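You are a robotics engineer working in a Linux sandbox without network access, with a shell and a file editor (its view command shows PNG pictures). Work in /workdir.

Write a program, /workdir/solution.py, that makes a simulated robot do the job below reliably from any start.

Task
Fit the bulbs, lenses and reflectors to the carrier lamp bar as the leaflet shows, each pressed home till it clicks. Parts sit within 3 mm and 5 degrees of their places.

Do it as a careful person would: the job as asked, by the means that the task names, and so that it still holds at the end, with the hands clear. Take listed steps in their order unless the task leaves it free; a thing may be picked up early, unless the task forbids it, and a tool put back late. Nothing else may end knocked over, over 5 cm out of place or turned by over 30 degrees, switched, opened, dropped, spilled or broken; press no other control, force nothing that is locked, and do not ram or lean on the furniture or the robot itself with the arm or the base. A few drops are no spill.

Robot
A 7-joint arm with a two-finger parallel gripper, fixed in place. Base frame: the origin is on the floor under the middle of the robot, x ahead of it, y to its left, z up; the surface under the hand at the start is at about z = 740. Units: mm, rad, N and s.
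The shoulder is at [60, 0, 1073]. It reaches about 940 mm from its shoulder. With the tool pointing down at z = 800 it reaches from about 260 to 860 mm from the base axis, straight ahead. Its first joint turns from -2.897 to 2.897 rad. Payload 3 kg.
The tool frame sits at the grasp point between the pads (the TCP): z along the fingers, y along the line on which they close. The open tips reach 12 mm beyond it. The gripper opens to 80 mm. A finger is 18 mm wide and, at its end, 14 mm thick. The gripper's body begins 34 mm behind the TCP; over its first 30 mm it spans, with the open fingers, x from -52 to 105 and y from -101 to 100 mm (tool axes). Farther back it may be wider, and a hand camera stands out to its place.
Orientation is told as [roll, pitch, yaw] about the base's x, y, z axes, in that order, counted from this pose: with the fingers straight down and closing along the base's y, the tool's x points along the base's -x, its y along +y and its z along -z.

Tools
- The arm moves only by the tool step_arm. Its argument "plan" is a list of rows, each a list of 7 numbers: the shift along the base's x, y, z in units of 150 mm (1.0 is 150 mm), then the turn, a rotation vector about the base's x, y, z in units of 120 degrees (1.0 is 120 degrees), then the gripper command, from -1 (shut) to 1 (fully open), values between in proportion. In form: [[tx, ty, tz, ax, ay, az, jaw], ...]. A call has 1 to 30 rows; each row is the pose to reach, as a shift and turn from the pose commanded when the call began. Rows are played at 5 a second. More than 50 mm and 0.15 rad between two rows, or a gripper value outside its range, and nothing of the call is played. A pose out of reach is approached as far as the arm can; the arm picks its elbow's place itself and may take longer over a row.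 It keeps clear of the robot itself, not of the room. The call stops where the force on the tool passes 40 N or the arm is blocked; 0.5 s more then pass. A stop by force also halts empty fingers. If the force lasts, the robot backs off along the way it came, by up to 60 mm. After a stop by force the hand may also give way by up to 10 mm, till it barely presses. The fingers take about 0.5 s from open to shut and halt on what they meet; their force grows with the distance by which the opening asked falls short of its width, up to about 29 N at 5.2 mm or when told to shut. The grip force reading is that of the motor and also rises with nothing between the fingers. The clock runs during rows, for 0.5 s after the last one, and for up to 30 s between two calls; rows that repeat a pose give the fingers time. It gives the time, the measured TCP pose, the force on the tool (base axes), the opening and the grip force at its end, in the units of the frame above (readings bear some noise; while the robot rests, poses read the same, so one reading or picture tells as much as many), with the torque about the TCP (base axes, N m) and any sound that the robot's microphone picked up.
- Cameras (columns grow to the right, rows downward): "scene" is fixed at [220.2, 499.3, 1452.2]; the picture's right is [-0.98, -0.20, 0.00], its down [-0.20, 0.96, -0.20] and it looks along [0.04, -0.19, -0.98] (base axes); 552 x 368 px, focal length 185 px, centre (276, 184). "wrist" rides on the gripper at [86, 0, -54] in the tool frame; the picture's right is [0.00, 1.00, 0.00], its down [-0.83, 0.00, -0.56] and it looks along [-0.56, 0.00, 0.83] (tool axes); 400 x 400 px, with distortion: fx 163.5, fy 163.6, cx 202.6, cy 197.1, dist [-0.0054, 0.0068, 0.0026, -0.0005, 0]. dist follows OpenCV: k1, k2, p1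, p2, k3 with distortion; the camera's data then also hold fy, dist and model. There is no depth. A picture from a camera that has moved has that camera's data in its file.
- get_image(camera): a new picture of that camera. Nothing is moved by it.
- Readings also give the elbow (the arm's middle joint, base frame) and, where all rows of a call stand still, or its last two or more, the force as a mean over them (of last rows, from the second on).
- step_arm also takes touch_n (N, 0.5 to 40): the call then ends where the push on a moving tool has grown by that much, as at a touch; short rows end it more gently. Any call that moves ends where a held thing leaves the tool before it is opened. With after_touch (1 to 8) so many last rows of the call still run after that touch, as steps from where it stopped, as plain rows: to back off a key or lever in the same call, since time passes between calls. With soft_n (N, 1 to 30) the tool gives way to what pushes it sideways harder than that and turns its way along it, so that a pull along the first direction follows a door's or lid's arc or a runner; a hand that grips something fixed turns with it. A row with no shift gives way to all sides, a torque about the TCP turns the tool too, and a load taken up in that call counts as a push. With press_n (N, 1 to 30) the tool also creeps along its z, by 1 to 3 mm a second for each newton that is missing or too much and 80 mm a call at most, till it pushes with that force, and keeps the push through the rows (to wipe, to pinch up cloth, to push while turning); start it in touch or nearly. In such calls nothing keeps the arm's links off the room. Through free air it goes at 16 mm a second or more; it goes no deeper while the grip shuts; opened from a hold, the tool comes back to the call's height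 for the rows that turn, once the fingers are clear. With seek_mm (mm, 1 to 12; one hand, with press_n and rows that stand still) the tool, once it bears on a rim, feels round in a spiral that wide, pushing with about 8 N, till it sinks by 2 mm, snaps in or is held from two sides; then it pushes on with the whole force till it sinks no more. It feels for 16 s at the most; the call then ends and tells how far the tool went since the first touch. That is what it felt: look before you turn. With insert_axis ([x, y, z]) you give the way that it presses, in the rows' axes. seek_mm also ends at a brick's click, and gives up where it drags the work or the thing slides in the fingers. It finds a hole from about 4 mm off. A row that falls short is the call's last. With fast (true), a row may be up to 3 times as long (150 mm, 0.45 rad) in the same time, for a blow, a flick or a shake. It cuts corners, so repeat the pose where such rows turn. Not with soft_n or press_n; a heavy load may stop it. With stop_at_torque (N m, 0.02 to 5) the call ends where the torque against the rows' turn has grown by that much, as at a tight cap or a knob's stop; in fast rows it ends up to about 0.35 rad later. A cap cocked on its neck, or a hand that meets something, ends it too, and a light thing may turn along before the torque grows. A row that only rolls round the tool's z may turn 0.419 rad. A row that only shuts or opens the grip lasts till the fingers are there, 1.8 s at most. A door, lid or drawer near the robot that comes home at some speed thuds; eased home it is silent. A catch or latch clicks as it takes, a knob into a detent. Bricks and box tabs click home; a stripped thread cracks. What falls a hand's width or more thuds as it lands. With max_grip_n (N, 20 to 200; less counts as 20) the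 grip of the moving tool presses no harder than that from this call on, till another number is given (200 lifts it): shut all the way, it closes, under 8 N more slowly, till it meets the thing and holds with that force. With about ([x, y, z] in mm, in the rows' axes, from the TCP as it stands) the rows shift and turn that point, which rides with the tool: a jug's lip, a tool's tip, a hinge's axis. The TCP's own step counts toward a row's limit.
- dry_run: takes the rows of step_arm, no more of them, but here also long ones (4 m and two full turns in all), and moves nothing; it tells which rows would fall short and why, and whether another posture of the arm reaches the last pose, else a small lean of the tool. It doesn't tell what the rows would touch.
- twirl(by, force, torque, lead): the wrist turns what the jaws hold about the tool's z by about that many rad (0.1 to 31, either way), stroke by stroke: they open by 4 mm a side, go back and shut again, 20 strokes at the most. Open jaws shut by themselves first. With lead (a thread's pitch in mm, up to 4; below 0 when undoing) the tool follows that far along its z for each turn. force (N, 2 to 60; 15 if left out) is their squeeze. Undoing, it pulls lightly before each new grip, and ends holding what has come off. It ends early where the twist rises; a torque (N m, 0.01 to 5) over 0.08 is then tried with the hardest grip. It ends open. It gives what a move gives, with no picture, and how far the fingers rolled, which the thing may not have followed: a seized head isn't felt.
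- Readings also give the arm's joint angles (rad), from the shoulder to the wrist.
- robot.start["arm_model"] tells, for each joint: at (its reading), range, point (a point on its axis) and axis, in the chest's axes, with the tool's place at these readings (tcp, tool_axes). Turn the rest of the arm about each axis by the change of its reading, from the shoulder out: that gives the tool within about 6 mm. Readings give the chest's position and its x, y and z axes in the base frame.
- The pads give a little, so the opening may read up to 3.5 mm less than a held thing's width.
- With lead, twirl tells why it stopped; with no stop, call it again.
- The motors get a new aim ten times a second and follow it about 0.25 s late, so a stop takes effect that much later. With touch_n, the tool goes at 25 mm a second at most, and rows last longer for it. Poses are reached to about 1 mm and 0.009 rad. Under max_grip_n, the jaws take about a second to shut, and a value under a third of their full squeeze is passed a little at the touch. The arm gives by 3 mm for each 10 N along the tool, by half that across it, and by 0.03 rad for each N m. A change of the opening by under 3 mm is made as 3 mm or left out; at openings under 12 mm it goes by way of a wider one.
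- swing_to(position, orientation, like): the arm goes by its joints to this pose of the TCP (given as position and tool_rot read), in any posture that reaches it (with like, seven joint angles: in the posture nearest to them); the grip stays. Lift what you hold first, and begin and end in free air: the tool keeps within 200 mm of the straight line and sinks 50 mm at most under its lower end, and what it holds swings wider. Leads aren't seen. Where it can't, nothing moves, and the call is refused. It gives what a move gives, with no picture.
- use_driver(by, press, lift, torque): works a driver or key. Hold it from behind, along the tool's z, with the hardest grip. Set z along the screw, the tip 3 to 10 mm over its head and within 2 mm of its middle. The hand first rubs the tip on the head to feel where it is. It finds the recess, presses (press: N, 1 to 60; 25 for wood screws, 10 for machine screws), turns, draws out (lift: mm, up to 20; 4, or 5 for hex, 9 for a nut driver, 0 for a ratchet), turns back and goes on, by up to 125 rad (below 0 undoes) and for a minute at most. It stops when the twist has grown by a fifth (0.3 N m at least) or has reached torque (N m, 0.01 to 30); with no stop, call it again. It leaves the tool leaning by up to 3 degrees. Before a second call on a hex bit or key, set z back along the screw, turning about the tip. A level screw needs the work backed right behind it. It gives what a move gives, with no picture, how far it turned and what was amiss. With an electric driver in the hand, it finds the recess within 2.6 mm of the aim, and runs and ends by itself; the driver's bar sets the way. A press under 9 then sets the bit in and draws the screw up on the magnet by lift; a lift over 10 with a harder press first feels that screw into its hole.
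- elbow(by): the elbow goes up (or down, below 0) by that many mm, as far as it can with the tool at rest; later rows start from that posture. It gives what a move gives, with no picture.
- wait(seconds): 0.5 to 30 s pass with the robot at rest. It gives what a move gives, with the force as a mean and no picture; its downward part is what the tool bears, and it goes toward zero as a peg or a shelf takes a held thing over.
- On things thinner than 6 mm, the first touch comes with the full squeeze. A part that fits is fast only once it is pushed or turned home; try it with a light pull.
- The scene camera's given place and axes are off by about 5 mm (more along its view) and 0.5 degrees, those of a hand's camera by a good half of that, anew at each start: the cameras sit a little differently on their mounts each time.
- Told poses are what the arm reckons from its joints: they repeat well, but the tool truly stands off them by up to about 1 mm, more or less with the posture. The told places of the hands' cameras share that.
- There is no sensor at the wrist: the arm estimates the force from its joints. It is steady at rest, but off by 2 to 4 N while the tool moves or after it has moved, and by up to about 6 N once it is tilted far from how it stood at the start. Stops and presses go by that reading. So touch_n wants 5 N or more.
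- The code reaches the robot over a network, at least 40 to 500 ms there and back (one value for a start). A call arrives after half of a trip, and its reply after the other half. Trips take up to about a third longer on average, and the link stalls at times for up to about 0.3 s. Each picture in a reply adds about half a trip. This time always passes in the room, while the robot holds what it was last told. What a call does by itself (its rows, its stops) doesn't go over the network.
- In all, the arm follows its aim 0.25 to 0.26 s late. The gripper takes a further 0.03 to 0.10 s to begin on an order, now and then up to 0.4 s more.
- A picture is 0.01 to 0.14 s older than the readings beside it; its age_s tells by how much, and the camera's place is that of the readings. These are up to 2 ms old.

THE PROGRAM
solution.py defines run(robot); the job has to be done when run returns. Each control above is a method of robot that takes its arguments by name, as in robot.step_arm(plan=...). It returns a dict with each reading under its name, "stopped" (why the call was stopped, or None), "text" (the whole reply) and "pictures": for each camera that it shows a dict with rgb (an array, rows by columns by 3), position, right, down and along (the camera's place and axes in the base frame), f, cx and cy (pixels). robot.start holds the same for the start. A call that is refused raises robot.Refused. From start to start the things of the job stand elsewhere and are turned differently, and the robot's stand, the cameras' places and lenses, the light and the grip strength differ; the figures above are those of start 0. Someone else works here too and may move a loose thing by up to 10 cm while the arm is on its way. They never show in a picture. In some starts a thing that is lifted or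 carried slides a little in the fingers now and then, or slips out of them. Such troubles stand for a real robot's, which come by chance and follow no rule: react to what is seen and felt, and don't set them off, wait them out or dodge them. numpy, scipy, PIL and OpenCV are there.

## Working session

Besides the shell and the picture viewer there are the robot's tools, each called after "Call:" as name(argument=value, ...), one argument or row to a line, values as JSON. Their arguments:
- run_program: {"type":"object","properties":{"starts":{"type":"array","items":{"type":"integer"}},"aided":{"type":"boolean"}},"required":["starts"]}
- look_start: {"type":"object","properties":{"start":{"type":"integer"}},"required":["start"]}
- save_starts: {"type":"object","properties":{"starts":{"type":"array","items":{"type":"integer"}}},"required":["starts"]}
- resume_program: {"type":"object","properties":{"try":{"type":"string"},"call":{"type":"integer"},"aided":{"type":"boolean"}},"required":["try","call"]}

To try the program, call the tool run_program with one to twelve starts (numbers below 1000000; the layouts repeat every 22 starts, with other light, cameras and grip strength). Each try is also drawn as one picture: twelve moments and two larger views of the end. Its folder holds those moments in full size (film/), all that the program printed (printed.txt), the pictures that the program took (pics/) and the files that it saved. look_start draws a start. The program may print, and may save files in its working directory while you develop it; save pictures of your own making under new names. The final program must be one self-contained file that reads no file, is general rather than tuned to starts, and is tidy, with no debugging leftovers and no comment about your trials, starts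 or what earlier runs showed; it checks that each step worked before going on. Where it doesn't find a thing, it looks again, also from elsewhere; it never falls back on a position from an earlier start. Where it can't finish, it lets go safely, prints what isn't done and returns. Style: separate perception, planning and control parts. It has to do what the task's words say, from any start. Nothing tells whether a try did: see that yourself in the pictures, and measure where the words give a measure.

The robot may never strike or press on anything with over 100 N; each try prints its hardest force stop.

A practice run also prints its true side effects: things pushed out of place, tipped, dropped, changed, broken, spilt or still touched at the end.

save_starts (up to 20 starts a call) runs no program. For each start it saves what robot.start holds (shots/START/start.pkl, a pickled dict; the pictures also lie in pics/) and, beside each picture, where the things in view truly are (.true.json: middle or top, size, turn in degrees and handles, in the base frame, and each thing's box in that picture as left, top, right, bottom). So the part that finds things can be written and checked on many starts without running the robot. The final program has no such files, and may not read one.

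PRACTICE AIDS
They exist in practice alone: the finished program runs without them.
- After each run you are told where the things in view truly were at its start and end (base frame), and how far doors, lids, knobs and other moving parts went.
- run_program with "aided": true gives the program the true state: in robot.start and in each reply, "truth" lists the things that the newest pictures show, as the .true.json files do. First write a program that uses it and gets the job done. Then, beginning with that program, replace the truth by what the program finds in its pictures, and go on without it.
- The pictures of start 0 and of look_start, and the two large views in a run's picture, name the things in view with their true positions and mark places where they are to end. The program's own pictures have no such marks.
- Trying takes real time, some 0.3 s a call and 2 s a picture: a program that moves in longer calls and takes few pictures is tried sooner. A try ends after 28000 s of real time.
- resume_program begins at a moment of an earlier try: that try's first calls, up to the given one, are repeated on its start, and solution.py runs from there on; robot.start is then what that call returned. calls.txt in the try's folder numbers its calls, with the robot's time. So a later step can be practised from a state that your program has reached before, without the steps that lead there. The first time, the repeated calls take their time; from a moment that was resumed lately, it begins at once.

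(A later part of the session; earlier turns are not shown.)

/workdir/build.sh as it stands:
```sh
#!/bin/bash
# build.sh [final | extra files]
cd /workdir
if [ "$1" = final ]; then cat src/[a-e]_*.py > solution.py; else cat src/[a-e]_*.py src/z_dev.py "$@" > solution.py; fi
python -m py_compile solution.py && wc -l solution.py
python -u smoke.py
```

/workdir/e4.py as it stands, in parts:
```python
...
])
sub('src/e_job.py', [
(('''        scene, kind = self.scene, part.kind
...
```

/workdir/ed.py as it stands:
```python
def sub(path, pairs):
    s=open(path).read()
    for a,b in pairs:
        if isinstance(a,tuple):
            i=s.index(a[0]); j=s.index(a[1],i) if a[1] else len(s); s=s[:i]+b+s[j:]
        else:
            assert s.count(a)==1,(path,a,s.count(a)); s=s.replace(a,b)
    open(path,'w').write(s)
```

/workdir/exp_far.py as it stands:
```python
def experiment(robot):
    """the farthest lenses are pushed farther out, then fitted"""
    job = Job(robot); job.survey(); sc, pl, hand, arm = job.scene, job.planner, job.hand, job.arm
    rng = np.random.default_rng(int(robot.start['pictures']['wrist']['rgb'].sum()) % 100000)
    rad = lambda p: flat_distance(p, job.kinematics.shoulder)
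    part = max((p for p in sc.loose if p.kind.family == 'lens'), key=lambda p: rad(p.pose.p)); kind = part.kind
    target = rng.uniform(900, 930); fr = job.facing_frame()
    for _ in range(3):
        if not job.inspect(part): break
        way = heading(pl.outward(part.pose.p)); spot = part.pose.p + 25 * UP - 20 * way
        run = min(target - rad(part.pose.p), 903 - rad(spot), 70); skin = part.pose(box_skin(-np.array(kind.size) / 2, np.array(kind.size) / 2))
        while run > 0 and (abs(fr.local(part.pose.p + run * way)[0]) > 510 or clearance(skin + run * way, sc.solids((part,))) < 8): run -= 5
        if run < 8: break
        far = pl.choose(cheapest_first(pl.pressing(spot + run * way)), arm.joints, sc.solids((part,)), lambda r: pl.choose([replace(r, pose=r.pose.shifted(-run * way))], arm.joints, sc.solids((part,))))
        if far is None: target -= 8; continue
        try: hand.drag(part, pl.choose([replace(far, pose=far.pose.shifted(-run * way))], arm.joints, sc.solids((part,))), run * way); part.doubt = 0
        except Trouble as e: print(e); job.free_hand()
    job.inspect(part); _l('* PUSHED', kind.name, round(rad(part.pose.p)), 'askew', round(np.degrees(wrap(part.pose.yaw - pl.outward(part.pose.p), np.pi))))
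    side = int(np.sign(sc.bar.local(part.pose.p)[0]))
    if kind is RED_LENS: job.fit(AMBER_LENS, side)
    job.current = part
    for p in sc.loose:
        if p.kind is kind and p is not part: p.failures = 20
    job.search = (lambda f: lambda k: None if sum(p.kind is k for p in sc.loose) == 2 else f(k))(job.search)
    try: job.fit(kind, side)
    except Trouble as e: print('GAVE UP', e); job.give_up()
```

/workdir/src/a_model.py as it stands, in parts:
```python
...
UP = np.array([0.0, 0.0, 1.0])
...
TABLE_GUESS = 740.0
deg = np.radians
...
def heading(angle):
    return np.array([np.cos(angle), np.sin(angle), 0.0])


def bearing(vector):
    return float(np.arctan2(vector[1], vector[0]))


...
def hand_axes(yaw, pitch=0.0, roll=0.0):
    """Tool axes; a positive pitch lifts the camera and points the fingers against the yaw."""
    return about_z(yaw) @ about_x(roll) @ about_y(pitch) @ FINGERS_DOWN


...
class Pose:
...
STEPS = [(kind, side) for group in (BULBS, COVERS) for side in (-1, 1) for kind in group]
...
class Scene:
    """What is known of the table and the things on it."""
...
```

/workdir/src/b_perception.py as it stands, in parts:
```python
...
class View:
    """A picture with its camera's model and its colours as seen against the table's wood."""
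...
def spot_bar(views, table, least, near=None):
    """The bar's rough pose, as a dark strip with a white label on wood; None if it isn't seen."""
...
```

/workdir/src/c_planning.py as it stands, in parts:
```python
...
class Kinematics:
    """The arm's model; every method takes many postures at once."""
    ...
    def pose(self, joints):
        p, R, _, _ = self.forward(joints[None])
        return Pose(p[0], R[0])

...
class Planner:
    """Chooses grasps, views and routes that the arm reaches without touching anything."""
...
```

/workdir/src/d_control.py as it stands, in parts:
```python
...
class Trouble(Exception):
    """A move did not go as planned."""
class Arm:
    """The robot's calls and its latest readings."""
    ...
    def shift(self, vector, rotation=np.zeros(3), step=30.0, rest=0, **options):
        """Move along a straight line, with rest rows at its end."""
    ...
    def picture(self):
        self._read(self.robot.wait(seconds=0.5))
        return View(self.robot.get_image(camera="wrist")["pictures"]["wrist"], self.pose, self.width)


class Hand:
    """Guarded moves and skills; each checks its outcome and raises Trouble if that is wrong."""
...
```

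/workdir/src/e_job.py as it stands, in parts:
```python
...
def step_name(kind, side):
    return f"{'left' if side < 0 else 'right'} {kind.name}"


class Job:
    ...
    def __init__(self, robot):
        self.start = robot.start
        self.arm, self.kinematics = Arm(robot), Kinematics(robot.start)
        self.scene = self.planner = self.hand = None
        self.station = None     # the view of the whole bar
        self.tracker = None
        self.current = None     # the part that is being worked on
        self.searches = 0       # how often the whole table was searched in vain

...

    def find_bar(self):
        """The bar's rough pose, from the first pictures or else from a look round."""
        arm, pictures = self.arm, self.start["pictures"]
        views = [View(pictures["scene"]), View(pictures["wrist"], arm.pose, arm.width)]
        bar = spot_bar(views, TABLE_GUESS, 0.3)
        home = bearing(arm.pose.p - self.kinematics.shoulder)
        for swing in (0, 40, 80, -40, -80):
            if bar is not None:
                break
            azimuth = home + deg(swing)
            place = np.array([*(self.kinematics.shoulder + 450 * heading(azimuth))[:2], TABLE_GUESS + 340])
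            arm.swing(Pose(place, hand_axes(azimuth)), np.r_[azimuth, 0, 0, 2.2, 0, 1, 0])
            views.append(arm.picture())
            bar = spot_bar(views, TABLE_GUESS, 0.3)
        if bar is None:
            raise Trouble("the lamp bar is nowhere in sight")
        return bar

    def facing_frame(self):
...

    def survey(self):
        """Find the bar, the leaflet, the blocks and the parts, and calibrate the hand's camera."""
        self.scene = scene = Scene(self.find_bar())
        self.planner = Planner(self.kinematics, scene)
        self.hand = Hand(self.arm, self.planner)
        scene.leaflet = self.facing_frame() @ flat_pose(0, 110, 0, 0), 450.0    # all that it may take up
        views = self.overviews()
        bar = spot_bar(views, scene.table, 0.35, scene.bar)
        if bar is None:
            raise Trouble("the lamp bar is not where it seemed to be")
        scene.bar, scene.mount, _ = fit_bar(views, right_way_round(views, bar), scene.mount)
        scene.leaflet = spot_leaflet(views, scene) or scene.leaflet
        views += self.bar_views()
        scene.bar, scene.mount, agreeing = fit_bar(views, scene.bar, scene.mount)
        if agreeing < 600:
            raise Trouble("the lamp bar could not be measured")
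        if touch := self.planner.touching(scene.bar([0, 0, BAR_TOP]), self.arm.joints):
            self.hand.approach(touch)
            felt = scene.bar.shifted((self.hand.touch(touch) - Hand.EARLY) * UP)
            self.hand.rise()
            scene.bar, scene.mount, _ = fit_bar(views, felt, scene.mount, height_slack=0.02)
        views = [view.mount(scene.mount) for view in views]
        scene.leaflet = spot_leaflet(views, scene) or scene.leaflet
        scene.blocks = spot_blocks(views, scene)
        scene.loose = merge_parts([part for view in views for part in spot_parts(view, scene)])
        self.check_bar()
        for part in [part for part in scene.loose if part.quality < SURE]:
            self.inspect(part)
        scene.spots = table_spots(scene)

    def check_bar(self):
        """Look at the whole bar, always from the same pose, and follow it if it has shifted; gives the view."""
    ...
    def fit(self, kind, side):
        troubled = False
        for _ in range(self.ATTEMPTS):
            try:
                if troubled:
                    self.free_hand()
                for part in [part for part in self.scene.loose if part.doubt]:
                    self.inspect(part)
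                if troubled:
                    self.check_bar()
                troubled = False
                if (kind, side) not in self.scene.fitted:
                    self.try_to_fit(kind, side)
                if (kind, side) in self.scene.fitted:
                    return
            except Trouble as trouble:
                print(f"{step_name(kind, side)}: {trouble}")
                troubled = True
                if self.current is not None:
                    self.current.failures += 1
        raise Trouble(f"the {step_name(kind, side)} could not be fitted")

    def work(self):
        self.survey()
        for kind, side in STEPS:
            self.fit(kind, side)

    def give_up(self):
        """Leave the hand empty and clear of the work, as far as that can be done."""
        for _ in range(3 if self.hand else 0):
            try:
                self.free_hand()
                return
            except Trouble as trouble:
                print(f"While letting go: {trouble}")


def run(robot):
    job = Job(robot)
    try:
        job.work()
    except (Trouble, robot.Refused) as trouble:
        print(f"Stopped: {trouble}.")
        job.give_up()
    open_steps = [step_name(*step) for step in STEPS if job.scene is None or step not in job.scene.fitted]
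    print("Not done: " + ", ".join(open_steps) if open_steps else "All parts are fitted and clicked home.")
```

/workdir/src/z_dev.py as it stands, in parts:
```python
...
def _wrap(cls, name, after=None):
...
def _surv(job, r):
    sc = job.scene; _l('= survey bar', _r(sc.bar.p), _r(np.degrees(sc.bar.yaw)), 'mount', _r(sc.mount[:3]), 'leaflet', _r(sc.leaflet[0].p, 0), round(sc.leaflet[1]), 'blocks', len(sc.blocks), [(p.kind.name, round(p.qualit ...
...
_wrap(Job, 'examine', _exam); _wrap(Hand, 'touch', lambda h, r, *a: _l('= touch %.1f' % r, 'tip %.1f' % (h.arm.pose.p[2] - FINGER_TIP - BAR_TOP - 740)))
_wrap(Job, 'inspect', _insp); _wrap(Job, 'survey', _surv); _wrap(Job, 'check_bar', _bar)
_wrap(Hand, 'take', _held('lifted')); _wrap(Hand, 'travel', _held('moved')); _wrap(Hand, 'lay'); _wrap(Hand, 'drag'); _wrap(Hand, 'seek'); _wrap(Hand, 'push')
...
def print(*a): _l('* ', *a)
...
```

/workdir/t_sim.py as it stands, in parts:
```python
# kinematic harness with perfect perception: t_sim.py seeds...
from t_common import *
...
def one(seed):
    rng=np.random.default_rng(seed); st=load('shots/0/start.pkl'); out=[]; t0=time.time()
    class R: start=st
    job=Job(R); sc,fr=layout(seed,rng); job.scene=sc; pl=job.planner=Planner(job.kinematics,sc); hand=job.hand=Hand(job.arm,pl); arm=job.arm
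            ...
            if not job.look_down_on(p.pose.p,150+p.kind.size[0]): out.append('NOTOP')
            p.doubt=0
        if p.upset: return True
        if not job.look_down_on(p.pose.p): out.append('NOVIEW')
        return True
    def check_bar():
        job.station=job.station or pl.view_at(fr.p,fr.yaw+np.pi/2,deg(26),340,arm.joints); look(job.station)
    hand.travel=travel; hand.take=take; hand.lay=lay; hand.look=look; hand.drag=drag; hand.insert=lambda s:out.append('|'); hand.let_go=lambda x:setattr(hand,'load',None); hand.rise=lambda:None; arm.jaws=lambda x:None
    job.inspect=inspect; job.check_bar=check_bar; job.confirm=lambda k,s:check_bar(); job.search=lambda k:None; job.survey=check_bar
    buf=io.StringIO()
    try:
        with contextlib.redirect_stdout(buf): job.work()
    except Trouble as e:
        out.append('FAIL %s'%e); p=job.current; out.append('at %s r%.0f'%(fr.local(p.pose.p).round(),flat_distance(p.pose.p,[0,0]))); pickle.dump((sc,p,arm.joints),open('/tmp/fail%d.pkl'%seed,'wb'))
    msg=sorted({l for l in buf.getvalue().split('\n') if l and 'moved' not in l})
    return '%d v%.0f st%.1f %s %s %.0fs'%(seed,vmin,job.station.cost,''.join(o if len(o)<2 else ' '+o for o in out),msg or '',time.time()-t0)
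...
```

```bash
cd /workdir && python - <<'E'
from ed import sub
sub('src/e_job.py',[
("""        self.start = robot.start
        self.arm, self.kinematics = Arm(robot), Kinematics(robot.start)
""","""        self.start = robot.start
        self.setbacks = (Trouble, robot.Refused, ValueError, cv2.error)     # the last two from useless pictures
        self.arm, self.kinematics = Arm(robot), Kinematics(robot.start)
"""),
("""    def find_bar(self):
        \"\"\"The bar's rough pose, from the first pictures or else from a look round.\"\"\"
        arm, pictures = self.arm, self.start["pictures"]
        views = [View(pictures["scene"]), View(pictures["wrist"], arm.pose, arm.width)]
        bar = spot_bar(views, TABLE_GUESS, 0.3)
""","""    def find_bar(self, views):
        \"\"\"The bar's rough pose, from these pictures or else from a look round.\"\"\"
        arm = self.arm
        bar = spot_bar(views, TABLE_GUESS, 0.3) if views else None
"""),
("""    def survey(self):
        \"\"\"Find the bar, the leaflet, the blocks and the parts, and calibrate the hand's camera.\"\"\"
        self.scene = scene = Scene(self.find_bar())
        self.planner = Planner(self.kinematics, scene)
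""","""    def survey(self, first_views):
        \"\"\"Find the bar, the leaflet, the blocks and the parts, and calibrate the hand's camera.\"\"\"
        self.scene = scene = Scene(self.find_bar(first_views))
        self.station = self.tracker = None
        self.planner = Planner(self.kinematics, scene)
"""),
("""            except Trouble as trouble:
                print(f"{step_name(kind, side)}: {trouble}")""","""            except self.setbacks as trouble:
                print(f"{step_name(kind, side)}: {trouble}")"""),
("""        self.survey()
        for kind, side in STEPS:""","""        pictures = self.start["pictures"]
        try:
            self.survey([View(pictures["scene"]), View(pictures["wrist"], self.arm.pose, self.arm.width)])
        except self.setbacks as trouble:
            print(f"Looking again: {trouble}")
            self.withdraw()
            self.survey([])
        for kind, side in STEPS:"""),
("def give_up(self):","def withdraw(self):"),
("""            except Trouble as trouble:
                print(f"While letting go: {trouble}")""","""            except self.setbacks as trouble:
                print(f"While letting go: {trouble}")"""),
("""    except (Trouble, robot.Refused) as trouble:
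        print(f"Stopped: {trouble}.")
        job.give_up()""","""    except Exception as trouble:
        print(f"Stopped: {trouble}.")
        job.withdraw()"""),
])
sub('src/z_dev.py',[("_wrap(Job, 'survey', _surv)","_wrap(Job, 'survey', lambda j, r, *a: _surv(j, r))")])
sub('t_sim.py',[("job.survey=check_bar","job.survey=lambda v:check_bar()"),("class R: start=st","class R: start=st; Refused=KeyError")])
E
sed -i 's/job.give_up()/job.withdraw()/; s/job.survey();/job.survey([View(robot.start["pictures"]["scene"]), View(robot.start["pictures"]["wrist"], job.arm.pose, job.arm.width)]);/' exp_far.py exp_slip.py exp_drag.py
cat > exp_retry.py <<'E'


_touch = Hand.touch
def _touch_once(self, reach):
    r = _touch(self, reach)
    if not hasattr(Hand, 'failed'):
        Hand.failed = True
        raise Trouble('forced survey failure')
    return r
Hand.touch = _touch_once
STEPS[:] = STEPS[:1]
E
export OMP_NUM_THREADS=1 OPENBLAS_NUM_THREADS=1; ./build.sh exp_retry.py; python t_sim.py '[0,1]'; grep -n "withdraw" -A8 src/e_job.py | tail -40
```

```text
2236 solution.py
smoke ok: swing_to
0 v-202 st0.0  mab|| msb| mab| mlb| msb| mal||||||  9s
1 v-266 st0.0 | mlb| msb| mab|| msb|||||| mrr|  8s
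324:            self.withdraw()
325-            self.survey([])
326-        for kind, side in STEPS:
327-            self.fit(kind, side)
328-
329:    def withdraw(self):
330-        """Leave the hand empty and clear of the work, as far as that can be done."""
331-        for _ in range(3 if self.hand else 0):
332-            try:
333-                self.free_hand()
334-                return
335-            except self.setbacks as trouble:
336-                print(f"While letting go: {trouble}")
337-
--
345:        job.withdraw()
346-    open_steps = [step_name(*step) for step in STEPS if job.scene is None or step not in job.scene.fitted]
347-    print("Not done: " + ", ".join(open_steps) if open_steps else "All parts are fitted and clicked home.")
```

```bash
cd /workdir && python - <<'E'
from ed import sub
sub('src/e_job.py',[
("""        home = bearing(arm.pose.p - self.kinematics.shoulder)
        for swing in (0, 40, 80, -40, -80):
            if bar is not None:
                break
            azimuth = home + deg(swing)
            place = np.array([*(self.kinematics.shoulder + 450 * heading(azimuth))[:2], TABLE_GUESS + 340])
            arm.swing(Pose(place, hand_axes(azimuth)), np.r_[azimuth, 0, 0, 2.2, 0, 1, 0])
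            views.append(arm.picture())
            bar = spot_bar(views, TABLE_GUESS, 0.3)
        if bar is None:
            raise Trouble("the lamp bar is nowhere in sight")
        return bar
""","""        if views and (bar := spot_bar(views, TABLE_GUESS, 0.3)):
            return bar
        home, height = bearing(arm.pose.p - self.kinematics.shoulder), TABLE_GUESS + 340
        arm.shift((height - arm.pose.p[2]) * UP)
        for azimuth in home + deg([0, 40, 80, -40, -80]):
            place = np.array([*(self.kinematics.shoulder + 450 * heading(azimuth))[:2], height])
            arm.swing(Pose(place, hand_axes(azimuth)), np.r_[azimuth, 0, 0, 2.2, 0, 1, 0])
            views.append(arm.picture())
            if bar := spot_bar(views, TABLE_GUESS, 0.3):
                return bar
        raise Trouble("the lamp bar is nowhere in sight")
"""),
("""        bar = spot_bar(views, TABLE_GUESS, 0.3) if views else None
""",""),
])
E
sed -n 20,42p src/e_job.py; ./build.sh exp_retry.py
```

```text
        self.tracker = None
        self.current = None     # the part that is being worked on
        self.searches = 0       # how often the whole table was searched in vain

    # ---- Getting to know the table ----

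    def find_bar(self, views):
        """The bar's rough pose, from these pictures or else from a look round."""
        arm = self.arm
        if views and (bar := spot_bar(views, TABLE_GUESS, 0.3)):
            return bar
        home, height = bearing(arm.pose.p - self.kinematics.shoulder), TABLE_GUESS + 340
        arm.shift((height - arm.pose.p[2]) * UP)
        for azimuth in home + deg([0, 40, 80, -40, -80]):
            place = np.array([*(self.kinematics.shoulder + 450 * heading(azimuth))[:2], height])
            arm.swing(Pose(place, hand_axes(azimuth)), np.r_[azimuth, 0, 0, 2.2, 0, 1, 0])
            views.append(arm.picture())
            if bar := spot_bar(views, TABLE_GUESS, 0.3):
                return bar
        raise Trouble("the lamp bar is nowhere in sight")

    def facing_frame(self):
        """The bar's frame with y pointing away from the robot."""
2234 solution.py
smoke ok: swing_to
```

Call:
run_program(
  starts=[0,3,7],
  aided=true,
)

```text
start 0: the program ran to its end; ended at 215 s after 141 calls; force stops 0; side effects: none; picture: runs/028_start0/film.png
truly, at the start (base frame, mm): carrier lamp bar middle [306.0, 518.0, 759.0], turned -45.0 degrees; large bulb middle [489.0, 460.0, 749.0], turned 68.0 degrees; amber bulb middle [255.0, 696.0, 750.0], turned -8.0 degrees; small bulb middle [381.0, 555.0, 747.0], turned 21.0 degrees; large bulb middle [74.0, 454.0, 749.0], turned 174.0 degrees; amber bulb middle [553.0, 427.0, 749.0], turned 74.0 degrees; round reflector middle [3.0, 791.0, 746.0], turned -26.0 degrees; red lens middle [-68.0, 696.0, 765.0], turned 37.0 degrees; amber lens middle [181.0, 847.0, 765.0], turned -119.0 degrees; round reflector middle [429.0, 196.0, 746.0], turned -117.0 degrees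; red lens middle [692.0, 252.0, 765.0], turned 73.0 degrees; amber lens middle [685.0, 490.0, 765.0], turned -8.0 degrees; bulb block middle [285.0, 356.0, 747.0], turned -45.0 degrees
truly, at the end (base frame, mm): carrier lamp bar middle [306.0, 518.0, 759.0], turned -45.0 degrees; small bulb middle [248.0, 470.0, 747.0], turned 145.0 degrees; large bulb middle [489.0, 460.0, 749.0], turned 68.0 degrees; amber bulb middle [126.0, 699.0, 789.0], turned -4.0 degrees; small bulb middle [381.0, 555.0, 747.0], turned 21.0 degrees; large bulb middle [74.0, 454.0, 749.0], turned 174.0 degrees; amber bulb middle [553.0, 427.0, 749.0], turned 74.0 degrees; round reflector middle [3.0, 791.0, 746.0], turned -26.0 degrees; red lens middle [-68.0, 696.0, 765.0], turned 37.0 degrees; amber lens middle [181.0, 847.0, 765.0], turned -119.0 degrees; round reflector middle [429.0, 196.0, 746.0], turned -117.0 degrees; red lens middle [692.0, 252.0, 765.0], turned 73.0 degrees; amber lens middle [685.0, 490.0, 765.0], turned -8.0 degrees; leaflet middle [451.0, 704.0, 873.0], turned -48.0 degrees; bulb block middle [285.0, 356.0, 747.0], turned -45.0 degrees; bulb block middle [144.0, 497.0, 747.0], turned -45.0 degrees
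1 fitted; calls 141 sim 214 cpu 16

start 3: the program ran to its end; ended at 217 s after 146 calls; force stops 0; side effects: none; picture: runs/028_start3/film.png
truly, at the start (base frame, mm): carrier lamp bar middle [558.0, 483.0, 759.0], turned -44.0 degrees; small bulb middle [438.0, 735.0, 747.0], turned 71.0 degrees; large bulb middle [497.0, 260.0, 749.0], turned -81.0 degrees; amber bulb middle [294.0, 639.0, 749.0], turned -147.0 degrees; small bulb middle [561.0, 347.0, 747.0], turned 27.0 degrees; large bulb middle [657.0, 256.0, 749.0], turned -64.0 degrees; amber bulb middle [698.0, 148.0, 749.0], turned -137.0 degrees; round reflector middle [348.0, 814.0, 746.0], turned 15.0 degrees; red lens middle [265.0, 546.0, 765.0], turned 159.0 degrees; amber lens middle [207.0, 697.0, 765.0], turned 105.0 degrees; round reflector middle [599.0, 178.0, 746.0], turned -180.0 degrees; red lens middle [821.0, 379.0, 765.0], turned 134.0 degrees; amber lens middle [814.0, 231.0, 765.0], turned -100.0 degrees; bulb block middle [391.0, 462.0, 747.0], turned -45.0 degrees; bulb block middle [532.0, 321.0, 747.0], turned -45.0 degrees
truly, at the end (base frame, mm): carrier lamp bar middle [558.0, 483.0, 759.0], turned -44.0 degrees; small bulb middle [438.0, 735.0, 747.0], turned 71.0 degrees; large bulb middle [497.0, 260.0, 749.0], turned -81.0 degrees; amber bulb middle [376.0, 662.0, 789.0], turned -85.0 degrees; small bulb middle [561.0, 347.0, 747.0], turned 27.0 degrees; large bulb middle [657.0, 256.0, 749.0], turned -64.0 degrees; amber bulb middle [698.0, 148.0, 749.0], turned -137.0 degrees; round reflector middle [348.0, 814.0, 746.0], turned 15.0 degrees; red lens middle [265.0, 546.0, 765.0], turned 159.0 degrees; amber lens middle [207.0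, 697.0, 765.0], turned 105.0 degrees; round reflector middle [599.0, 178.0, 746.0], turned -180.0 degrees; red lens middle [821.0, 379.0, 765.0], turned 134.0 degrees; amber lens middle [814.0, 231.0, 765.0], turned -100.0 degrees; bulb block middle [532.0, 321.0, 747.0], turned -45.0 degrees; bulb block middle [391.0, 462.0, 747.0], turned -45.0 degrees; leaflet middle [719.0, 701.0, 873.0], turned -49.0 degrees
1 fitted; calls 146 sim 217 cpu 18

start 7: the program ran to its end; ended at 295 s after 157 calls; force stops 0; side effects: none; picture: runs/028_start7/film.png
truly, at the start (base frame, mm): carrier lamp bar middle [377.0, 448.0, 759.0], turned -45.0 degrees; small bulb middle [430.0, 538.0, 747.0], turned -86.0 degrees; large bulb middle [332.0, 385.0, 750.0], turned -43.0 degrees; amber bulb middle [147.0, 393.0, 749.0], turned -87.0 degrees; small bulb middle [367.0, 362.0, 747.0], turned 122.0 degrees; large bulb middle [479.0, 482.0, 749.0], turned 95.0 degrees; amber bulb middle [319.0, 240.0, 749.0], turned 109.0 degrees; round reflector middle [163.0, 786.0, 746.0], turned 119.0 degrees; red lens middle [18.0, 594.0, 765.0], turned 108.0 degrees; amber lens middle [-14.0, 772.0, 765.0], turned 64.0 degrees; round reflector middle [685.0, 245.0, 746.0], turned 53.0 degrees; red lens middle [427.0, 157.0, 765.0], turned -103.0 degrees; amber lens middle [673.0, 132.0, 765.0], turned 133.0 degrees; bulb block middle [214.0, 426.0, 747.0], turned -45.0 degrees
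truly, at the end (base frame, mm): carrier lamp bar middle [377.0, 448.0, 759.0], turned -45.0 degrees; small bulb middle [430.0, 538.0, 747.0], turned -86.0 degrees; large bulb middle [332.0, 385.0, 750.0], turned -43.0 degrees; amber bulb middle [196.0, 628.0, 789.0], turned 15.0 degrees; small bulb middle [367.0, 362.0, 747.0], turned 122.0 degrees; large bulb middle [479.0, 482.0, 749.0], turned 95.0 degrees; amber bulb middle [319.0, 240.0, 749.0], turned 109.0 degrees; round reflector middle [163.0, 786.0, 746.0], turned 119.0 degrees; red lens middle [18.0, 594.0, 765.0], turned 108.0 degrees; amber lens middle [-14.0, 772.0, 765.0], turned 64.0 degrees; round reflector middle [685.0, 245.0, 746.0], turned 53.0 degrees; red lens middle [427.0, 157.0, 765.0], turned -103.0 degrees; amber lens middle [673.0, 132.0, 765.0], turned 133.0 degrees; leaflet middle [593.0, 600.0, 873.0], turned -37.0 degrees; bulb block middle [356.0, 285.0, 747.0], turned -45.0 degrees; bulb block middle [214.0, 426.0, 747.0], turned -45.0 degrees
1 fitted; calls 157 sim 294 cpu 19
```

```bash
cd /workdir && ./build.sh
```

```text
2223 solution.py
smoke ok: swing_to
```

Call:
run_program(
  starts=[123,128,131,132,133,134,135,136,137,138,139,140],
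)

```text
start 123: the program ran to its end; ended at 847 s after 529 calls; force stops 0; side effects: none; picture: runs/029_start123/film.png
truly, at the start (base frame, mm): carrier lamp bar middle [447.0, 448.0, 759.0], turned -45.0 degrees; small bulb middle [304.0, 487.0, 747.0], turned -143.0 degrees; large bulb middle [387.0, 215.0, 749.0], turned -40.0 degrees; amber bulb middle [250.0, 360.0, 749.0], turned -82.0 degrees; small bulb middle [534.0, 74.0, 747.0], turned -54.0 degrees; large bulb middle [549.0, 208.0, 749.0], turned -85.0 degrees; amber bulb middle [347.0, 248.0, 749.0], turned 113.0 degrees; round reflector middle [161.0, 523.0, 746.0], turned 140.0 degrees; red lens middle [148.0, 764.0, 765.0], turned 173.0 degrees; amber lens middle [365.0, 773.0, 765.0], turned 71.0 degrees; round reflector middle [659.0, 368.0, 746.0], turned -123.0 degrees; red lens middle [903.0, 297.0, 765.0], turned -70.0 degrees; amber lens middle [802.0, 233.0, 765.0], turned 146.0 degrees; bulb block middle [285.0, 426.0, 747.0], turned -45.0 degrees; bulb block middle [426.0, 285.0, 747.0], turned -45.0 degrees
truly, at the end (base frame, mm): carrier lamp bar middle [448.0, 448.0, 759.0], turned -45.0 degrees; round reflector middle [380.0, 516.0, 770.0], turned -160.0 degrees; red lens middle [325.0, 571.0, 789.0], turned 135.0 degrees; amber lens middle [267.0, 628.0, 789.0], turned 135.0 degrees; round reflector middle [515.0, 380.0, 770.0], turned 27.0 degrees; red lens middle [571.0, 325.0, 789.0], turned -45.0 degrees; amber lens middle [628.0, 267.0, 789.0], turned 135.0 degrees; leaflet middle [653.0, 627.0, 873.0], turned -55.0 degrees; bulb block middle [426.0, 285.0, 747.0], turned -45.0 degrees; bulb block middle [285.0, 426.0, 747.0], turned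 -45.0 degrees
12 fitted; calls 529 sim 847 cpu 38

start 128: the program ran to its end; ended at 858 s after 550 calls; force stops 1, the hardest at 40 N; side effects: none; picture: runs/029_start128/film.png
truly, at the start (base frame, mm): carrier lamp bar middle [543.0, 376.0, 759.0], turned 132.0 degrees; small bulb middle [359.0, 236.0, 747.0], turned 52.0 degrees; large bulb middle [588.0, 174.0, 749.0], turned 168.0 degrees; amber bulb middle [440.0, 183.0, 749.0], turned -97.0 degrees; amber bulb middle [499.0, 100.0, 749.0], turned 38.0 degrees; round reflector middle [278.0, 597.0, 746.0], turned 44.0 degrees; red lens middle [194.0, 485.0, 765.0], turned -144.0 degrees; amber lens middle [214.0, 670.0, 765.0], turned 132.0 degrees; round reflector middle [826.0, 12.0, 746.0], turned 48.0 degrees; red lens middle [900.0, 117.0, 765.0], turned 53.0 degrees; amber lens middle [664.0, 51.0, 765.0], turned -60.0 degrees; bulb block middle [356.0, 356.0, 747.0], turned -45.0 degrees
truly, at the end (base frame, mm): carrier lamp bar middle [544.0, 376.0, 759.0], turned 132.0 degrees; round reflector middle [479.0, 447.0, 770.0], turned 56.0 degrees; red lens middle [426.0, 504.0, 789.0], turned 132.0 degrees; amber lens middle [372.0, 564.0, 789.0], turned 132.0 degrees; round reflector middle [608.0, 305.0, 770.0], turned 106.0 degrees; red lens middle [661.0, 247.0, 789.0], turned 132.0 degrees; amber lens middle [715.0, 187.0, 789.0], turned -47.0 degrees; leaflet middle [600.0, 625.0, 873.0], turned -42.0 degrees; bulb block middle [497.0, 214.0, 747.0], turned -45.0 degrees; bulb block middle [356.0, 356.0, 747.0], turned -45.0 degrees
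12 fitted; calls 550 sim 858 cpu 32

start 131: the program ran to its end; ended at 1088 s after 594 calls; force stops 0; side effects: none; picture: runs/029_start131/film.png
truly, at the start (base frame, mm): carrier lamp bar middle [416.0, 483.0, 759.0], turned -44.0 degrees; small bulb middle [529.0, 259.0, 747.0], turned 50.0 degrees; large bulb middle [667.0, 371.0, 749.0], turned -52.0 degrees; amber bulb middle [480.0, 204.0, 750.0], turned 129.0 degrees; small bulb middle [423.0, 588.0, 747.0], turned -33.0 degrees; large bulb middle [459.0, 330.0, 749.0], turned 46.0 degrees; amber bulb middle [268.0, 507.0, 749.0], turned 107.0 degrees; round reflector middle [138.0, 778.0, 746.0], turned 169.0 degrees; red lens middle [163.0, 582.0, 765.0], turned -69.0 degrees; amber lens middle [140.0, 462.0, 765.0], turned 48.0 degrees; round reflector middle [577.0, 56.0, 746.0], turned 139.0 degrees; red lens middle [607.0, 163.0, 765.0], turned -82.0 degrees; amber lens middle [732.0, 227.0, 765.0], turned 142.0 degrees; bulb block middle [426.0, 285.0, 747.0], turned -45.0 degrees; bulb block middle [285.0, 426.0, 747.0], turned -45.0 degrees
truly, at the end (base frame, mm): carrier lamp bar middle [417.0, 482.0, 759.0], turned -44.0 degrees; round reflector middle [348.0, 548.0, 770.0], turned 110.0 degrees; red lens middle [292.0, 602.0, 789.0], turned -44.0 degrees; amber lens middle [234.0, 659.0, 789.0], turned 136.0 degrees; round reflector middle [486.0, 415.0, 770.0], turned -86.0 degrees; red lens middle [542.0, 361.0, 789.0], turned -44.0 degrees; amber lens middle [601.0, 304.0, 789.0], turned 136.0 degrees; leaflet middle [633.0, 607.0, 873.0], turned -45.0 degrees; bulb block middle [285.0, 426.0, 747.0], turned -45.0 degrees; bulb block middle [426.0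, 285.0, 747.0], turned -45.0 degrees
12 fitted; calls 594 sim 1087 cpu 39

start 132: the program ran to its end; ended at 908 s after 563 calls; force stops 0; side effects: none; picture: runs/029_start132/film.png
truly, at the start (base frame, mm): carrier lamp bar middle [306.0, 518.0, 759.0], turned -45.0 degrees; large bulb middle [489.0, 460.0, 749.0], turned 68.0 degrees; amber bulb middle [255.0, 696.0, 750.0], turned -8.0 degrees; amber bulb middle [552.0, 427.0, 749.0], turned 74.0 degrees; round reflector middle [3.0, 791.0, 746.0], turned -25.0 degrees; red lens middle [-68.0, 696.0, 765.0], turned 37.0 degrees; amber lens middle [181.0, 847.0, 765.0], turned -118.0 degrees; round reflector middle [429.0, 196.0, 746.0], turned -117.0 degrees; red lens middle [692.0, 252.0, 765.0], turned 73.0 degrees; amber lens middle [685.0, 490.0, 765.0], turned -7.0 degrees; bulb block middle [285.0, 356.0, 747.0], turned -45.0 degrees
truly, at the end (base frame, mm): carrier lamp bar middle [306.0, 518.0, 759.0], turned -45.0 degrees; round reflector middle [238.0, 586.0, 770.0], turned -87.0 degrees; red lens middle [183.0, 641.0, 789.0], turned 135.0 degrees; amber lens middle [126.0, 699.0, 789.0], turned 135.0 degrees; round reflector middle [374.0, 451.0, 770.0], turned -12.0 degrees; red lens middle [429.0, 395.0, 789.0], turned 135.0 degrees; amber lens middle [486.0, 338.0, 789.0], turned -45.0 degrees; leaflet middle [450.0, 704.0, 873.0], turned -48.0 degrees; bulb block middle [143.0, 497.0, 747.0], turned -45.0 degrees; bulb block middle [285.0, 356.0, 747.0], turned -45.0 degrees
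12 fitted; calls 563 sim 908 cpu 34

start 133: the program ran to its end; ended at 870 s after 534 calls; force stops 0; side effects: none; picture: runs/029_start133/film.png
truly, at the start (base frame, mm): carrier lamp bar middle [398.0, 496.0, 759.0], turned 136.0 degrees; small bulb middle [149.0, 411.0, 747.0], turned -115.0 degrees; large bulb middle [199.0, 322.0, 749.0], turned -106.0 degrees; amber bulb middle [264.0, 488.0, 749.0], turned 155.0 degrees; small bulb middle [433.0, 298.0, 747.0], turned 75.0 degrees; large bulb middle [409.0, 350.0, 749.0], turned -118.0 degrees; amber bulb middle [416.0, 108.0, 749.0], turned -149.0 degrees; round reflector middle [238.0, 844.0, 746.0], turned -47.0 degrees; red lens middle [99.0, 512.0, 765.0], turned -112.0 degrees; amber lens middle [88.0, 673.0, 765.0], turned -121.0 degrees; round reflector middle [614.0, 172.0, 746.0], turned -162.0 degrees; red lens middle [589.0, 38.0, 765.0], turned -127.0 degrees; amber lens middle [772.0, 199.0, 765.0], turned -67.0 degrees; bulb block middle [214.0, 426.0, 747.0], turned -45.0 degrees; bulb block middle [356.0, 285.0, 747.0], turned -45.0 degrees
truly, at the end (base frame, mm): carrier lamp bar middle [397.0, 495.0, 759.0], turned 136.0 degrees; round reflector middle [328.0, 562.0, 770.0], turned -140.0 degrees; red lens middle [272.0, 616.0, 789.0], turned -44.0 degrees; amber lens middle [213.0, 672.0, 789.0], turned -44.0 degrees; round reflector middle [466.0, 429.0, 770.0], turned -71.0 degrees; red lens middle [523.0, 374.0, 789.0], turned -44.0 degrees; amber lens middle [581.0, 318.0, 789.0], turned -44.0 degrees; leaflet middle [580.0, 637.0, 873.0], turned -58.0 degrees; bulb block middle [214.0, 426.0, 747.0], turned -45.0 degrees; bulb block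 middle [356.0, 285.0, 747.0], turned -45.0 degrees
12 fitted; calls 534 sim 870 cpu 32

start 134: the program ran to its end; ended at 1040 s after 532 calls; force stops 0; side effects: none; picture: runs/029_start134/film.png
truly, at the start (base frame, mm): carrier lamp bar middle [382.0, 533.0, 759.0], turned -48.0 degrees; small bulb middle [253.0, 299.0, 747.0], turned -25.0 degrees; large bulb middle [161.0, 561.0, 749.0], turned 150.0 degrees; amber bulb middle [350.0, 374.0, 749.0], turned -125.0 degrees; small bulb middle [197.0, 334.0, 747.0], turned -31.0 degrees; large bulb middle [575.0, 144.0, 749.0], turned -8.0 degrees; amber bulb middle [323.0, 449.0, 749.0], turned 45.0 degrees; round reflector middle [76.0, 433.0, 746.0], turned 4.0 degrees; red lens middle [-22.0, 614.0, 765.0], turned 56.0 degrees; amber lens middle [29.0, 713.0, 765.0], turned 69.0 degrees; round reflector middle [551.0, -1.0, 746.0], turned -24.0 degrees; red lens middle [529.0, 227.0, 765.0], turned 128.0 degrees; amber lens middle [657.0, 218.0, 765.0], turned -132.0 degrees; bulb block middle [214.0, 426.0, 747.0], turned -45.0 degrees; bulb block middle [356.0, 285.0, 747.0], turned -45.0 degrees; leaflet middle [588.0, 629.0, 873.0], turned -52.0 degrees
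truly, at the end (base frame, mm): carrier lamp bar middle [382.0, 532.0, 759.0], turned -48.0 degrees; round reflector middle [318.0, 604.0, 770.0], turned 178.0 degrees; red lens middle [266.0, 662.0, 789.0], turned 132.0 degrees; amber lens middle [213.0, 723.0, 789.0], turned 132.0 degrees; round reflector middle [446.0, 460.0, 770.0], turned 113.0 degrees; red lens middle [498.0, 402.0, 789.0], turned 132.0 degrees; amber lens middle [552.0, 342.0, 789.0], turned -48.0 degrees; leaflet middle [588.0, 629.0, 873.0], turned -52.0 degrees; bulb block middle [214.0, 426.0, 747.0], turned -45.0 degrees; bulb block middle [356.0, 285.0, 747.0], turned -45.0 degrees
12 fitted; calls 532 sim 1040 cpu 30

start 135: the program ran to its end; ended at 1013 s after 576 calls; force stops 0; side effects: none; picture: runs/029_start135/film.png
truly, at the start (base frame, mm): carrier lamp bar middle [558.0, 483.0, 759.0], turned -44.0 degrees; small bulb middle [438.0, 735.0, 747.0], turned 71.0 degrees; large bulb middle [497.0, 260.0, 749.0], turned -81.0 degrees; amber bulb middle [294.0, 639.0, 749.0], turned -147.0 degrees; small bulb middle [561.0, 347.0, 747.0], turned 27.0 degrees; large bulb middle [657.0, 256.0, 749.0], turned -64.0 degrees; amber bulb middle [698.0, 148.0, 749.0], turned -137.0 degrees; round reflector middle [348.0, 814.0, 746.0], turned 15.0 degrees; red lens middle [265.0, 546.0, 765.0], turned 159.0 degrees; amber lens middle [207.0, 697.0, 765.0], turned 105.0 degrees; round reflector middle [599.0, 178.0, 746.0], turned -180.0 degrees; red lens middle [821.0, 379.0, 765.0], turned 134.0 degrees; amber lens middle [814.0, 231.0, 765.0], turned -100.0 degrees; bulb block middle [391.0, 462.0, 747.0], turned -45.0 degrees
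truly, at the end (base frame, mm): carrier lamp bar middle [558.0, 483.0, 759.0], turned -44.0 degrees; round reflector middle [490.0, 550.0, 770.0], turned -65.0 degrees; red lens middle [434.0, 605.0, 789.0], turned 136.0 degrees; amber lens middle [376.0, 662.0, 789.0], turned 136.0 degrees; round reflector middle [627.0, 416.0, 770.0], turned -60.0 degrees; red lens middle [682.0, 361.0, 789.0], turned 136.0 degrees; amber lens middle [740.0, 305.0, 789.0], turned -44.0 degrees; bulb block middle [532.0, 320.0, 747.0], turned -45.0 degrees; bulb block middle [391.0, 462.0, 747.0], turned -45.0 degrees; leaflet middle [719.0, 701.0, 873.0], turned -49.0 degrees
12 fitted; calls 576 sim 1012 cpu 42

start 136: the program ran to its end; ended at 934 s after 511 calls; force stops 0; side effects: none; picture: runs/029_start136/film.png
truly, at the start (base frame, mm): carrier lamp bar middle [561.0, 336.0, 759.0], turned -45.0 degrees; small bulb middle [157.0, 591.0, 747.0], turned -47.0 degrees; large bulb middle [377.0, 415.0, 749.0], turned -77.0 degrees; amber bulb middle [661.0, 111.0, 749.0], turned -109.0 degrees; small bulb middle [815.0, 94.0, 747.0], turned 14.0 degrees; large bulb middle [384.0, 217.0, 749.0], turned -138.0 degrees; amber bulb middle [617.0, 392.0, 749.0], turned -72.0 degrees; round reflector middle [470.0, 612.0, 746.0], turned 93.0 degrees; red lens middle [254.0, 416.0, 765.0], turned 20.0 degrees; amber lens middle [182.0, 485.0, 765.0], turned 142.0 degrees; round reflector middle [854.0, 35.0, 746.0], turned 79.0 degrees; red lens middle [736.0, -22.0, 765.0], turned -127.0 degrees; amber lens middle [649.0, 17.0, 765.0], turned -6.0 degrees; bulb block middle [391.0, 320.0, 747.0], turned -45.0 degrees
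truly, at the end (base frame, mm): carrier lamp bar middle [561.0, 336.0, 759.0], turned -45.0 degrees; round reflector middle [493.0, 404.0, 770.0], turned 32.0 degrees; red lens middle [438.0, 459.0, 789.0], turned -45.0 degrees; amber lens middle [381.0, 517.0, 789.0], turned 135.0 degrees; round reflector middle [629.0, 268.0, 770.0], turned 110.0 degrees; red lens middle [684.0, 213.0, 789.0], turned -45.0 degrees; amber lens middle [741.0, 156.0, 789.0], turned -45.0 degrees; leaflet middle [754.0, 471.0, 873.0], turned -40.0 degrees; bulb block middle [532.0, 179.0, 747.0], turned -45.0 degrees; bulb block middle [391.0, 320.0, 747.0], turned -45.0 degrees
12 fitted; calls 511 sim 934 cpu 32

start 137: the program ran to its end; ended at 952 s after 560 calls; force stops 0; side effects: none; picture: runs/029_start137/film.png
truly, at the start (base frame, mm): carrier lamp bar middle [534.0, 332.0, 759.0], turned -46.0 degrees; small bulb middle [382.0, 206.0, 747.0], turned -147.0 degrees; large bulb middle [307.0, 317.0, 749.0], turned -121.0 degrees; amber bulb middle [578.0, 481.0, 749.0], turned -120.0 degrees; small bulb middle [750.0, 223.0, 747.0], turned -19.0 degrees; large bulb middle [616.0, 399.0, 749.0], turned -46.0 degrees; amber bulb middle [526.0, 130.0, 749.0], turned 36.0 degrees; round reflector middle [435.0, 611.0, 746.0], turned 166.0 degrees; red lens middle [163.0, 576.0, 765.0], turned -4.0 degrees; amber lens middle [508.0, 523.0, 765.0], turned -64.0 degrees; round reflector middle [897.0, 238.0, 746.0], turned -29.0 degrees; red lens middle [678.0, -5.0, 765.0], turned -146.0 degrees; amber lens middle [783.0, 36.0, 765.0], turned 59.0 degrees; bulb block middle [391.0, 320.0, 747.0], turned -45.0 degrees; bulb block middle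 [482.0, 151.0, 747.0], turned -64.0 degrees
truly, at the end (base frame, mm): carrier lamp bar middle [534.0, 332.0, 759.0], turned -46.0 degrees; round reflector middle [467.0, 401.0, 770.0], turned 105.0 degrees; red lens middle [413.0, 457.0, 789.0], turned -46.0 degrees; amber lens middle [356.0, 515.0, 789.0], turned -46.0 degrees; round reflector middle [601.0, 264.0, 770.0], turned -87.0 degrees; red lens middle [655.0, 208.0, 789.0], turned -46.0 degrees; amber lens middle [712.0, 150.0, 789.0], turned 134.0 degrees; leaflet middle [744.0, 532.0, 873.0], turned -49.0 degrees; bulb block middle [391.0, 320.0, 747.0], turned -45.0 degrees; bulb block middle [482.0, 151.0, 747.0], turned -64.0 degrees
12 fitted; calls 560 sim 952 cpu 32

start 138: the program ran to its end; ended at 1037 s after 527 calls; force stops 0; side effects: none; picture: runs/029_start138/film.png
truly, at the start (base frame, mm): carrier lamp bar middle [481.0, 542.0, 759.0], turned -43.0 degrees; small bulb middle [325.0, 435.0, 747.0], turned 84.0 degrees; large bulb middle [637.0, 545.0, 749.0], turned -20.0 degrees; amber bulb middle [439.0, 313.0, 749.0], turned -132.0 degrees; large bulb middle [730.0, 283.0, 749.0], turned -117.0 degrees; amber bulb middle [413.0, 369.0, 749.0], turned -109.0 degrees; round reflector middle [166.0, 798.0, 746.0], turned 44.0 degrees; red lens middle [251.0, 601.0, 765.0], turned 68.0 degrees; amber lens middle [122.0, 667.0, 765.0], turned 44.0 degrees; round reflector middle [789.0, 387.0, 746.0], turned 55.0 degrees; red lens middle [594.0, 194.0, 765.0], turned 37.0 degrees; amber lens middle [764.0, 145.0, 765.0], turned 84.0 degrees; bulb block middle [497.0, 356.0, 747.0], turned -45.0 degrees
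truly, at the end (base frame, mm): carrier lamp bar middle [481.0, 541.0, 759.0], turned -43.0 degrees; round reflector middle [410.0, 606.0, 770.0], turned 151.0 degrees; red lens middle [353.0, 659.0, 789.0], turned 137.0 degrees; amber lens middle [294.0, 714.0, 789.0], turned 137.0 degrees; round reflector middle [551.0, 476.0, 770.0], turned -96.0 degrees; red lens middle [609.0, 423.0, 789.0], turned 137.0 degrees; amber lens middle [668.0, 368.0, 789.0], turned 137.0 degrees; bulb block middle [356.0, 497.0, 747.0], turned -45.0 degrees; bulb block middle [497.0, 356.0, 747.0], turned -45.0 degrees; leaflet middle [748.0, 651.0, 873.0], turned -47.0 degrees
12 fitted; calls 527 sim 1036 cpu 31

start 139: the program ran to its end; ended at 906 s after 563 calls; force stops 0; side effects: none; picture: runs/029_start139/film.png
truly, at the start (base frame, mm): carrier lamp bar middle [377.0, 448.0, 759.0], turned -45.0 degrees; small bulb middle [430.0, 538.0, 747.0], turned -86.0 degrees; large bulb middle [332.0, 385.0, 750.0], turned -43.0 degrees; amber bulb middle [147.0, 393.0, 749.0], turned -87.0 degrees; small bulb middle [367.0, 362.0, 747.0], turned 122.0 degrees; large bulb middle [479.0, 482.0, 749.0], turned 95.0 degrees; amber bulb middle [319.0, 240.0, 749.0], turned 109.0 degrees; round reflector middle [163.0, 786.0, 746.0], turned 119.0 degrees; red lens middle [18.0, 594.0, 765.0], turned 108.0 degrees; amber lens middle [-14.0, 772.0, 765.0], turned 64.0 degrees; round reflector middle [685.0, 245.0, 746.0], turned 53.0 degrees; red lens middle [427.0, 157.0, 765.0], turned -103.0 degrees; amber lens middle [673.0, 132.0, 765.0], turned 133.0 degrees; bulb block middle [356.0, 285.0, 747.0], turned -45.0 degrees; bulb block middle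 [214.0, 426.0, 747.0], turned -45.0 degrees; leaflet middle [593.0, 600.0, 873.0], turned -37.0 degrees
truly, at the end (base frame, mm): carrier lamp bar middle [377.0, 448.0, 759.0], turned -45.0 degrees; round reflector middle [309.0, 516.0, 770.0], turned 74.0 degrees; red lens middle [254.0, 571.0, 789.0], turned 135.0 degrees; amber lens middle [197.0, 628.0, 789.0], turned 135.0 degrees; round reflector middle [445.0, 380.0, 770.0], turned 158.0 degrees; red lens middle [500.0, 325.0, 789.0], turned -45.0 degrees; amber lens middle [557.0, 267.0, 789.0], turned 135.0 degrees; leaflet middle [593.0, 600.0, 873.0], turned -37.0 degrees; bulb block middle [356.0, 285.0, 747.0], turned -45.0 degrees; bulb block middle [214.0, 426.0, 747.0], turned -45.0 degrees
12 fitted; calls 563 sim 906 cpu 41

start 140: the program ran to its end; ended at 833 s after 510 calls; force stops 0; side effects: none; picture: runs/029_start140/film.png
truly, at the start (base frame, mm): carrier lamp bar middle [473.0, 335.0, 759.0], turned -44.0 degrees; small bulb middle [490.0, 429.0, 747.0], turned -126.0 degrees; large bulb middle [567.0, 364.0, 749.0], turned -106.0 degrees; amber bulb middle [436.0, 489.0, 749.0], turned -64.0 degrees; small bulb middle [339.0, 205.0, 747.0], turned 150.0 degrees; large bulb middle [679.0, 313.0, 749.0], turned -33.0 degrees; amber bulb middle [750.0, 294.0, 749.0], turned -99.0 degrees; round reflector middle [303.0, 670.0, 746.0], turned 12.0 degrees; red lens middle [138.0, 465.0, 765.0], turned 49.0 degrees; amber lens middle [166.0, 789.0, 765.0], turned 175.0 degrees; round reflector middle [594.0, 30.0, 746.0], turned 121.0 degrees; red lens middle [491.0, 84.0, 765.0], turned -22.0 degrees; amber lens middle [783.0, 104.0, 765.0],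 turned -111.0 degrees; bulb block middle [426.0, 214.0, 747.0], turned -45.0 degrees; bulb block middle [285.0, 356.0, 747.0], turned -45.0 degrees; leaflet middle [604.0, 585.0, 873.0], turned -50.0 degrees
truly, at the end (base frame, mm): carrier lamp bar middle [473.0, 336.0, 759.0], turned -44.0 degrees; round reflector middle [404.0, 402.0, 770.0], turned 7.0 degrees; red lens middle [348.0, 457.0, 789.0], turned 136.0 degrees; amber lens middle [290.0, 513.0, 789.0], turned 136.0 degrees; round reflector middle [542.0, 269.0, 770.0], turned 78.0 degrees; red lens middle [598.0, 215.0, 789.0], turned -44.0 degrees; amber lens middle [656.0, 158.0, 789.0], turned -44.0 degrees; leaflet middle [604.0, 585.0, 873.0], turned -50.0 degrees; bulb block middle [426.0, 214.0, 747.0], turned -45.0 degrees; bulb block middle [285.0, 356.0, 747.0], turned -45.0 degrees
12 fitted; calls 510 sim 833 cpu 34
```

```bash
cd /workdir; cp -r src src_v5; python summ.py runs/029_start* | cut -c1-200; grep -n "force" runs/029_start128/log.txt | grep -v touch_n | head; cat runs/029_start128/printed.txt
```

```text
029_start123 (touch 1.0 tip 1.0)p|mp|mp|p|p|s|p|p|p|p|CD(touch -0.3 tip 32.7)
    613:red lens [403 202 25] tilt 0 None CD(touch -0.2 tip 32.8)
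    661:red lens [374 138 25] tilt 0 None p|mp|
029_start128 (touch 0.5 tip 0.3)mp|R157p|mR246p|p|mR381p|mp|p|mp|p|p|p|p|
029_start131 (touch 1.6 tip 1.0)(x53)mp|msp|mp|mp|mR437p|mp|p|p|p|STOP700
    702: right amber lens: the amber lens has slipped out of the fingers
   
    727:amber lens [403 41 25] tilt 0 None p|p|p|
029_start132 (touch 0.4 tip 1.0)mp|mp|mp|mp|mp|mp|mp|p|p|p|p|p|
029_start133 (touch 2.2 tip 1.8)mp|mp|msp|mp|p|msp|p|p|p|p||mp|
029_start134 (touch 0.9 tip 0.2)(x53)mp|mp|p|mp|mp|p|sp|p|mp|p|p|p|
029_start135 (touch 1.0 tip 1.3)mp|mp|mp|p|mp|mp|p|p|mp|p|CD(touch 0.9 tip 31.9)
    758:red lens [197 85 25] tilt 0 None sp|p|
029_start136 (touch 1.1 tip 0.8)(x50)mp|mp|p|mp|p|mp|
    485: left amber lens: the amber lens is not where it was
   p|p|p|p|p|p|
029_start137 (touch 1.4 tip 1.5)mp|
    149: left large bulb: the large bulb is not between the fingers
   (x158)R187p|mp|mp|mp|mp|p|p|p|p|p|mp|
029_start138 (touch 0.9 tip 0.9)p|mp|mssp|p|mp|p|p|p|mp|p|p|mp|
029_start139 R15R19(touch -0.0 tip -0.4)(x58)mp|mmp|mp|mp|mp|mp|p|p|p|p|p|p|
029_start140 (touch 0.8 tip 0.8)(x50)msp|mp|mp|p|mp|mp|p|p|p|p|p|sp|
12 fitted; calls 550 sim 858 cpu 32
```

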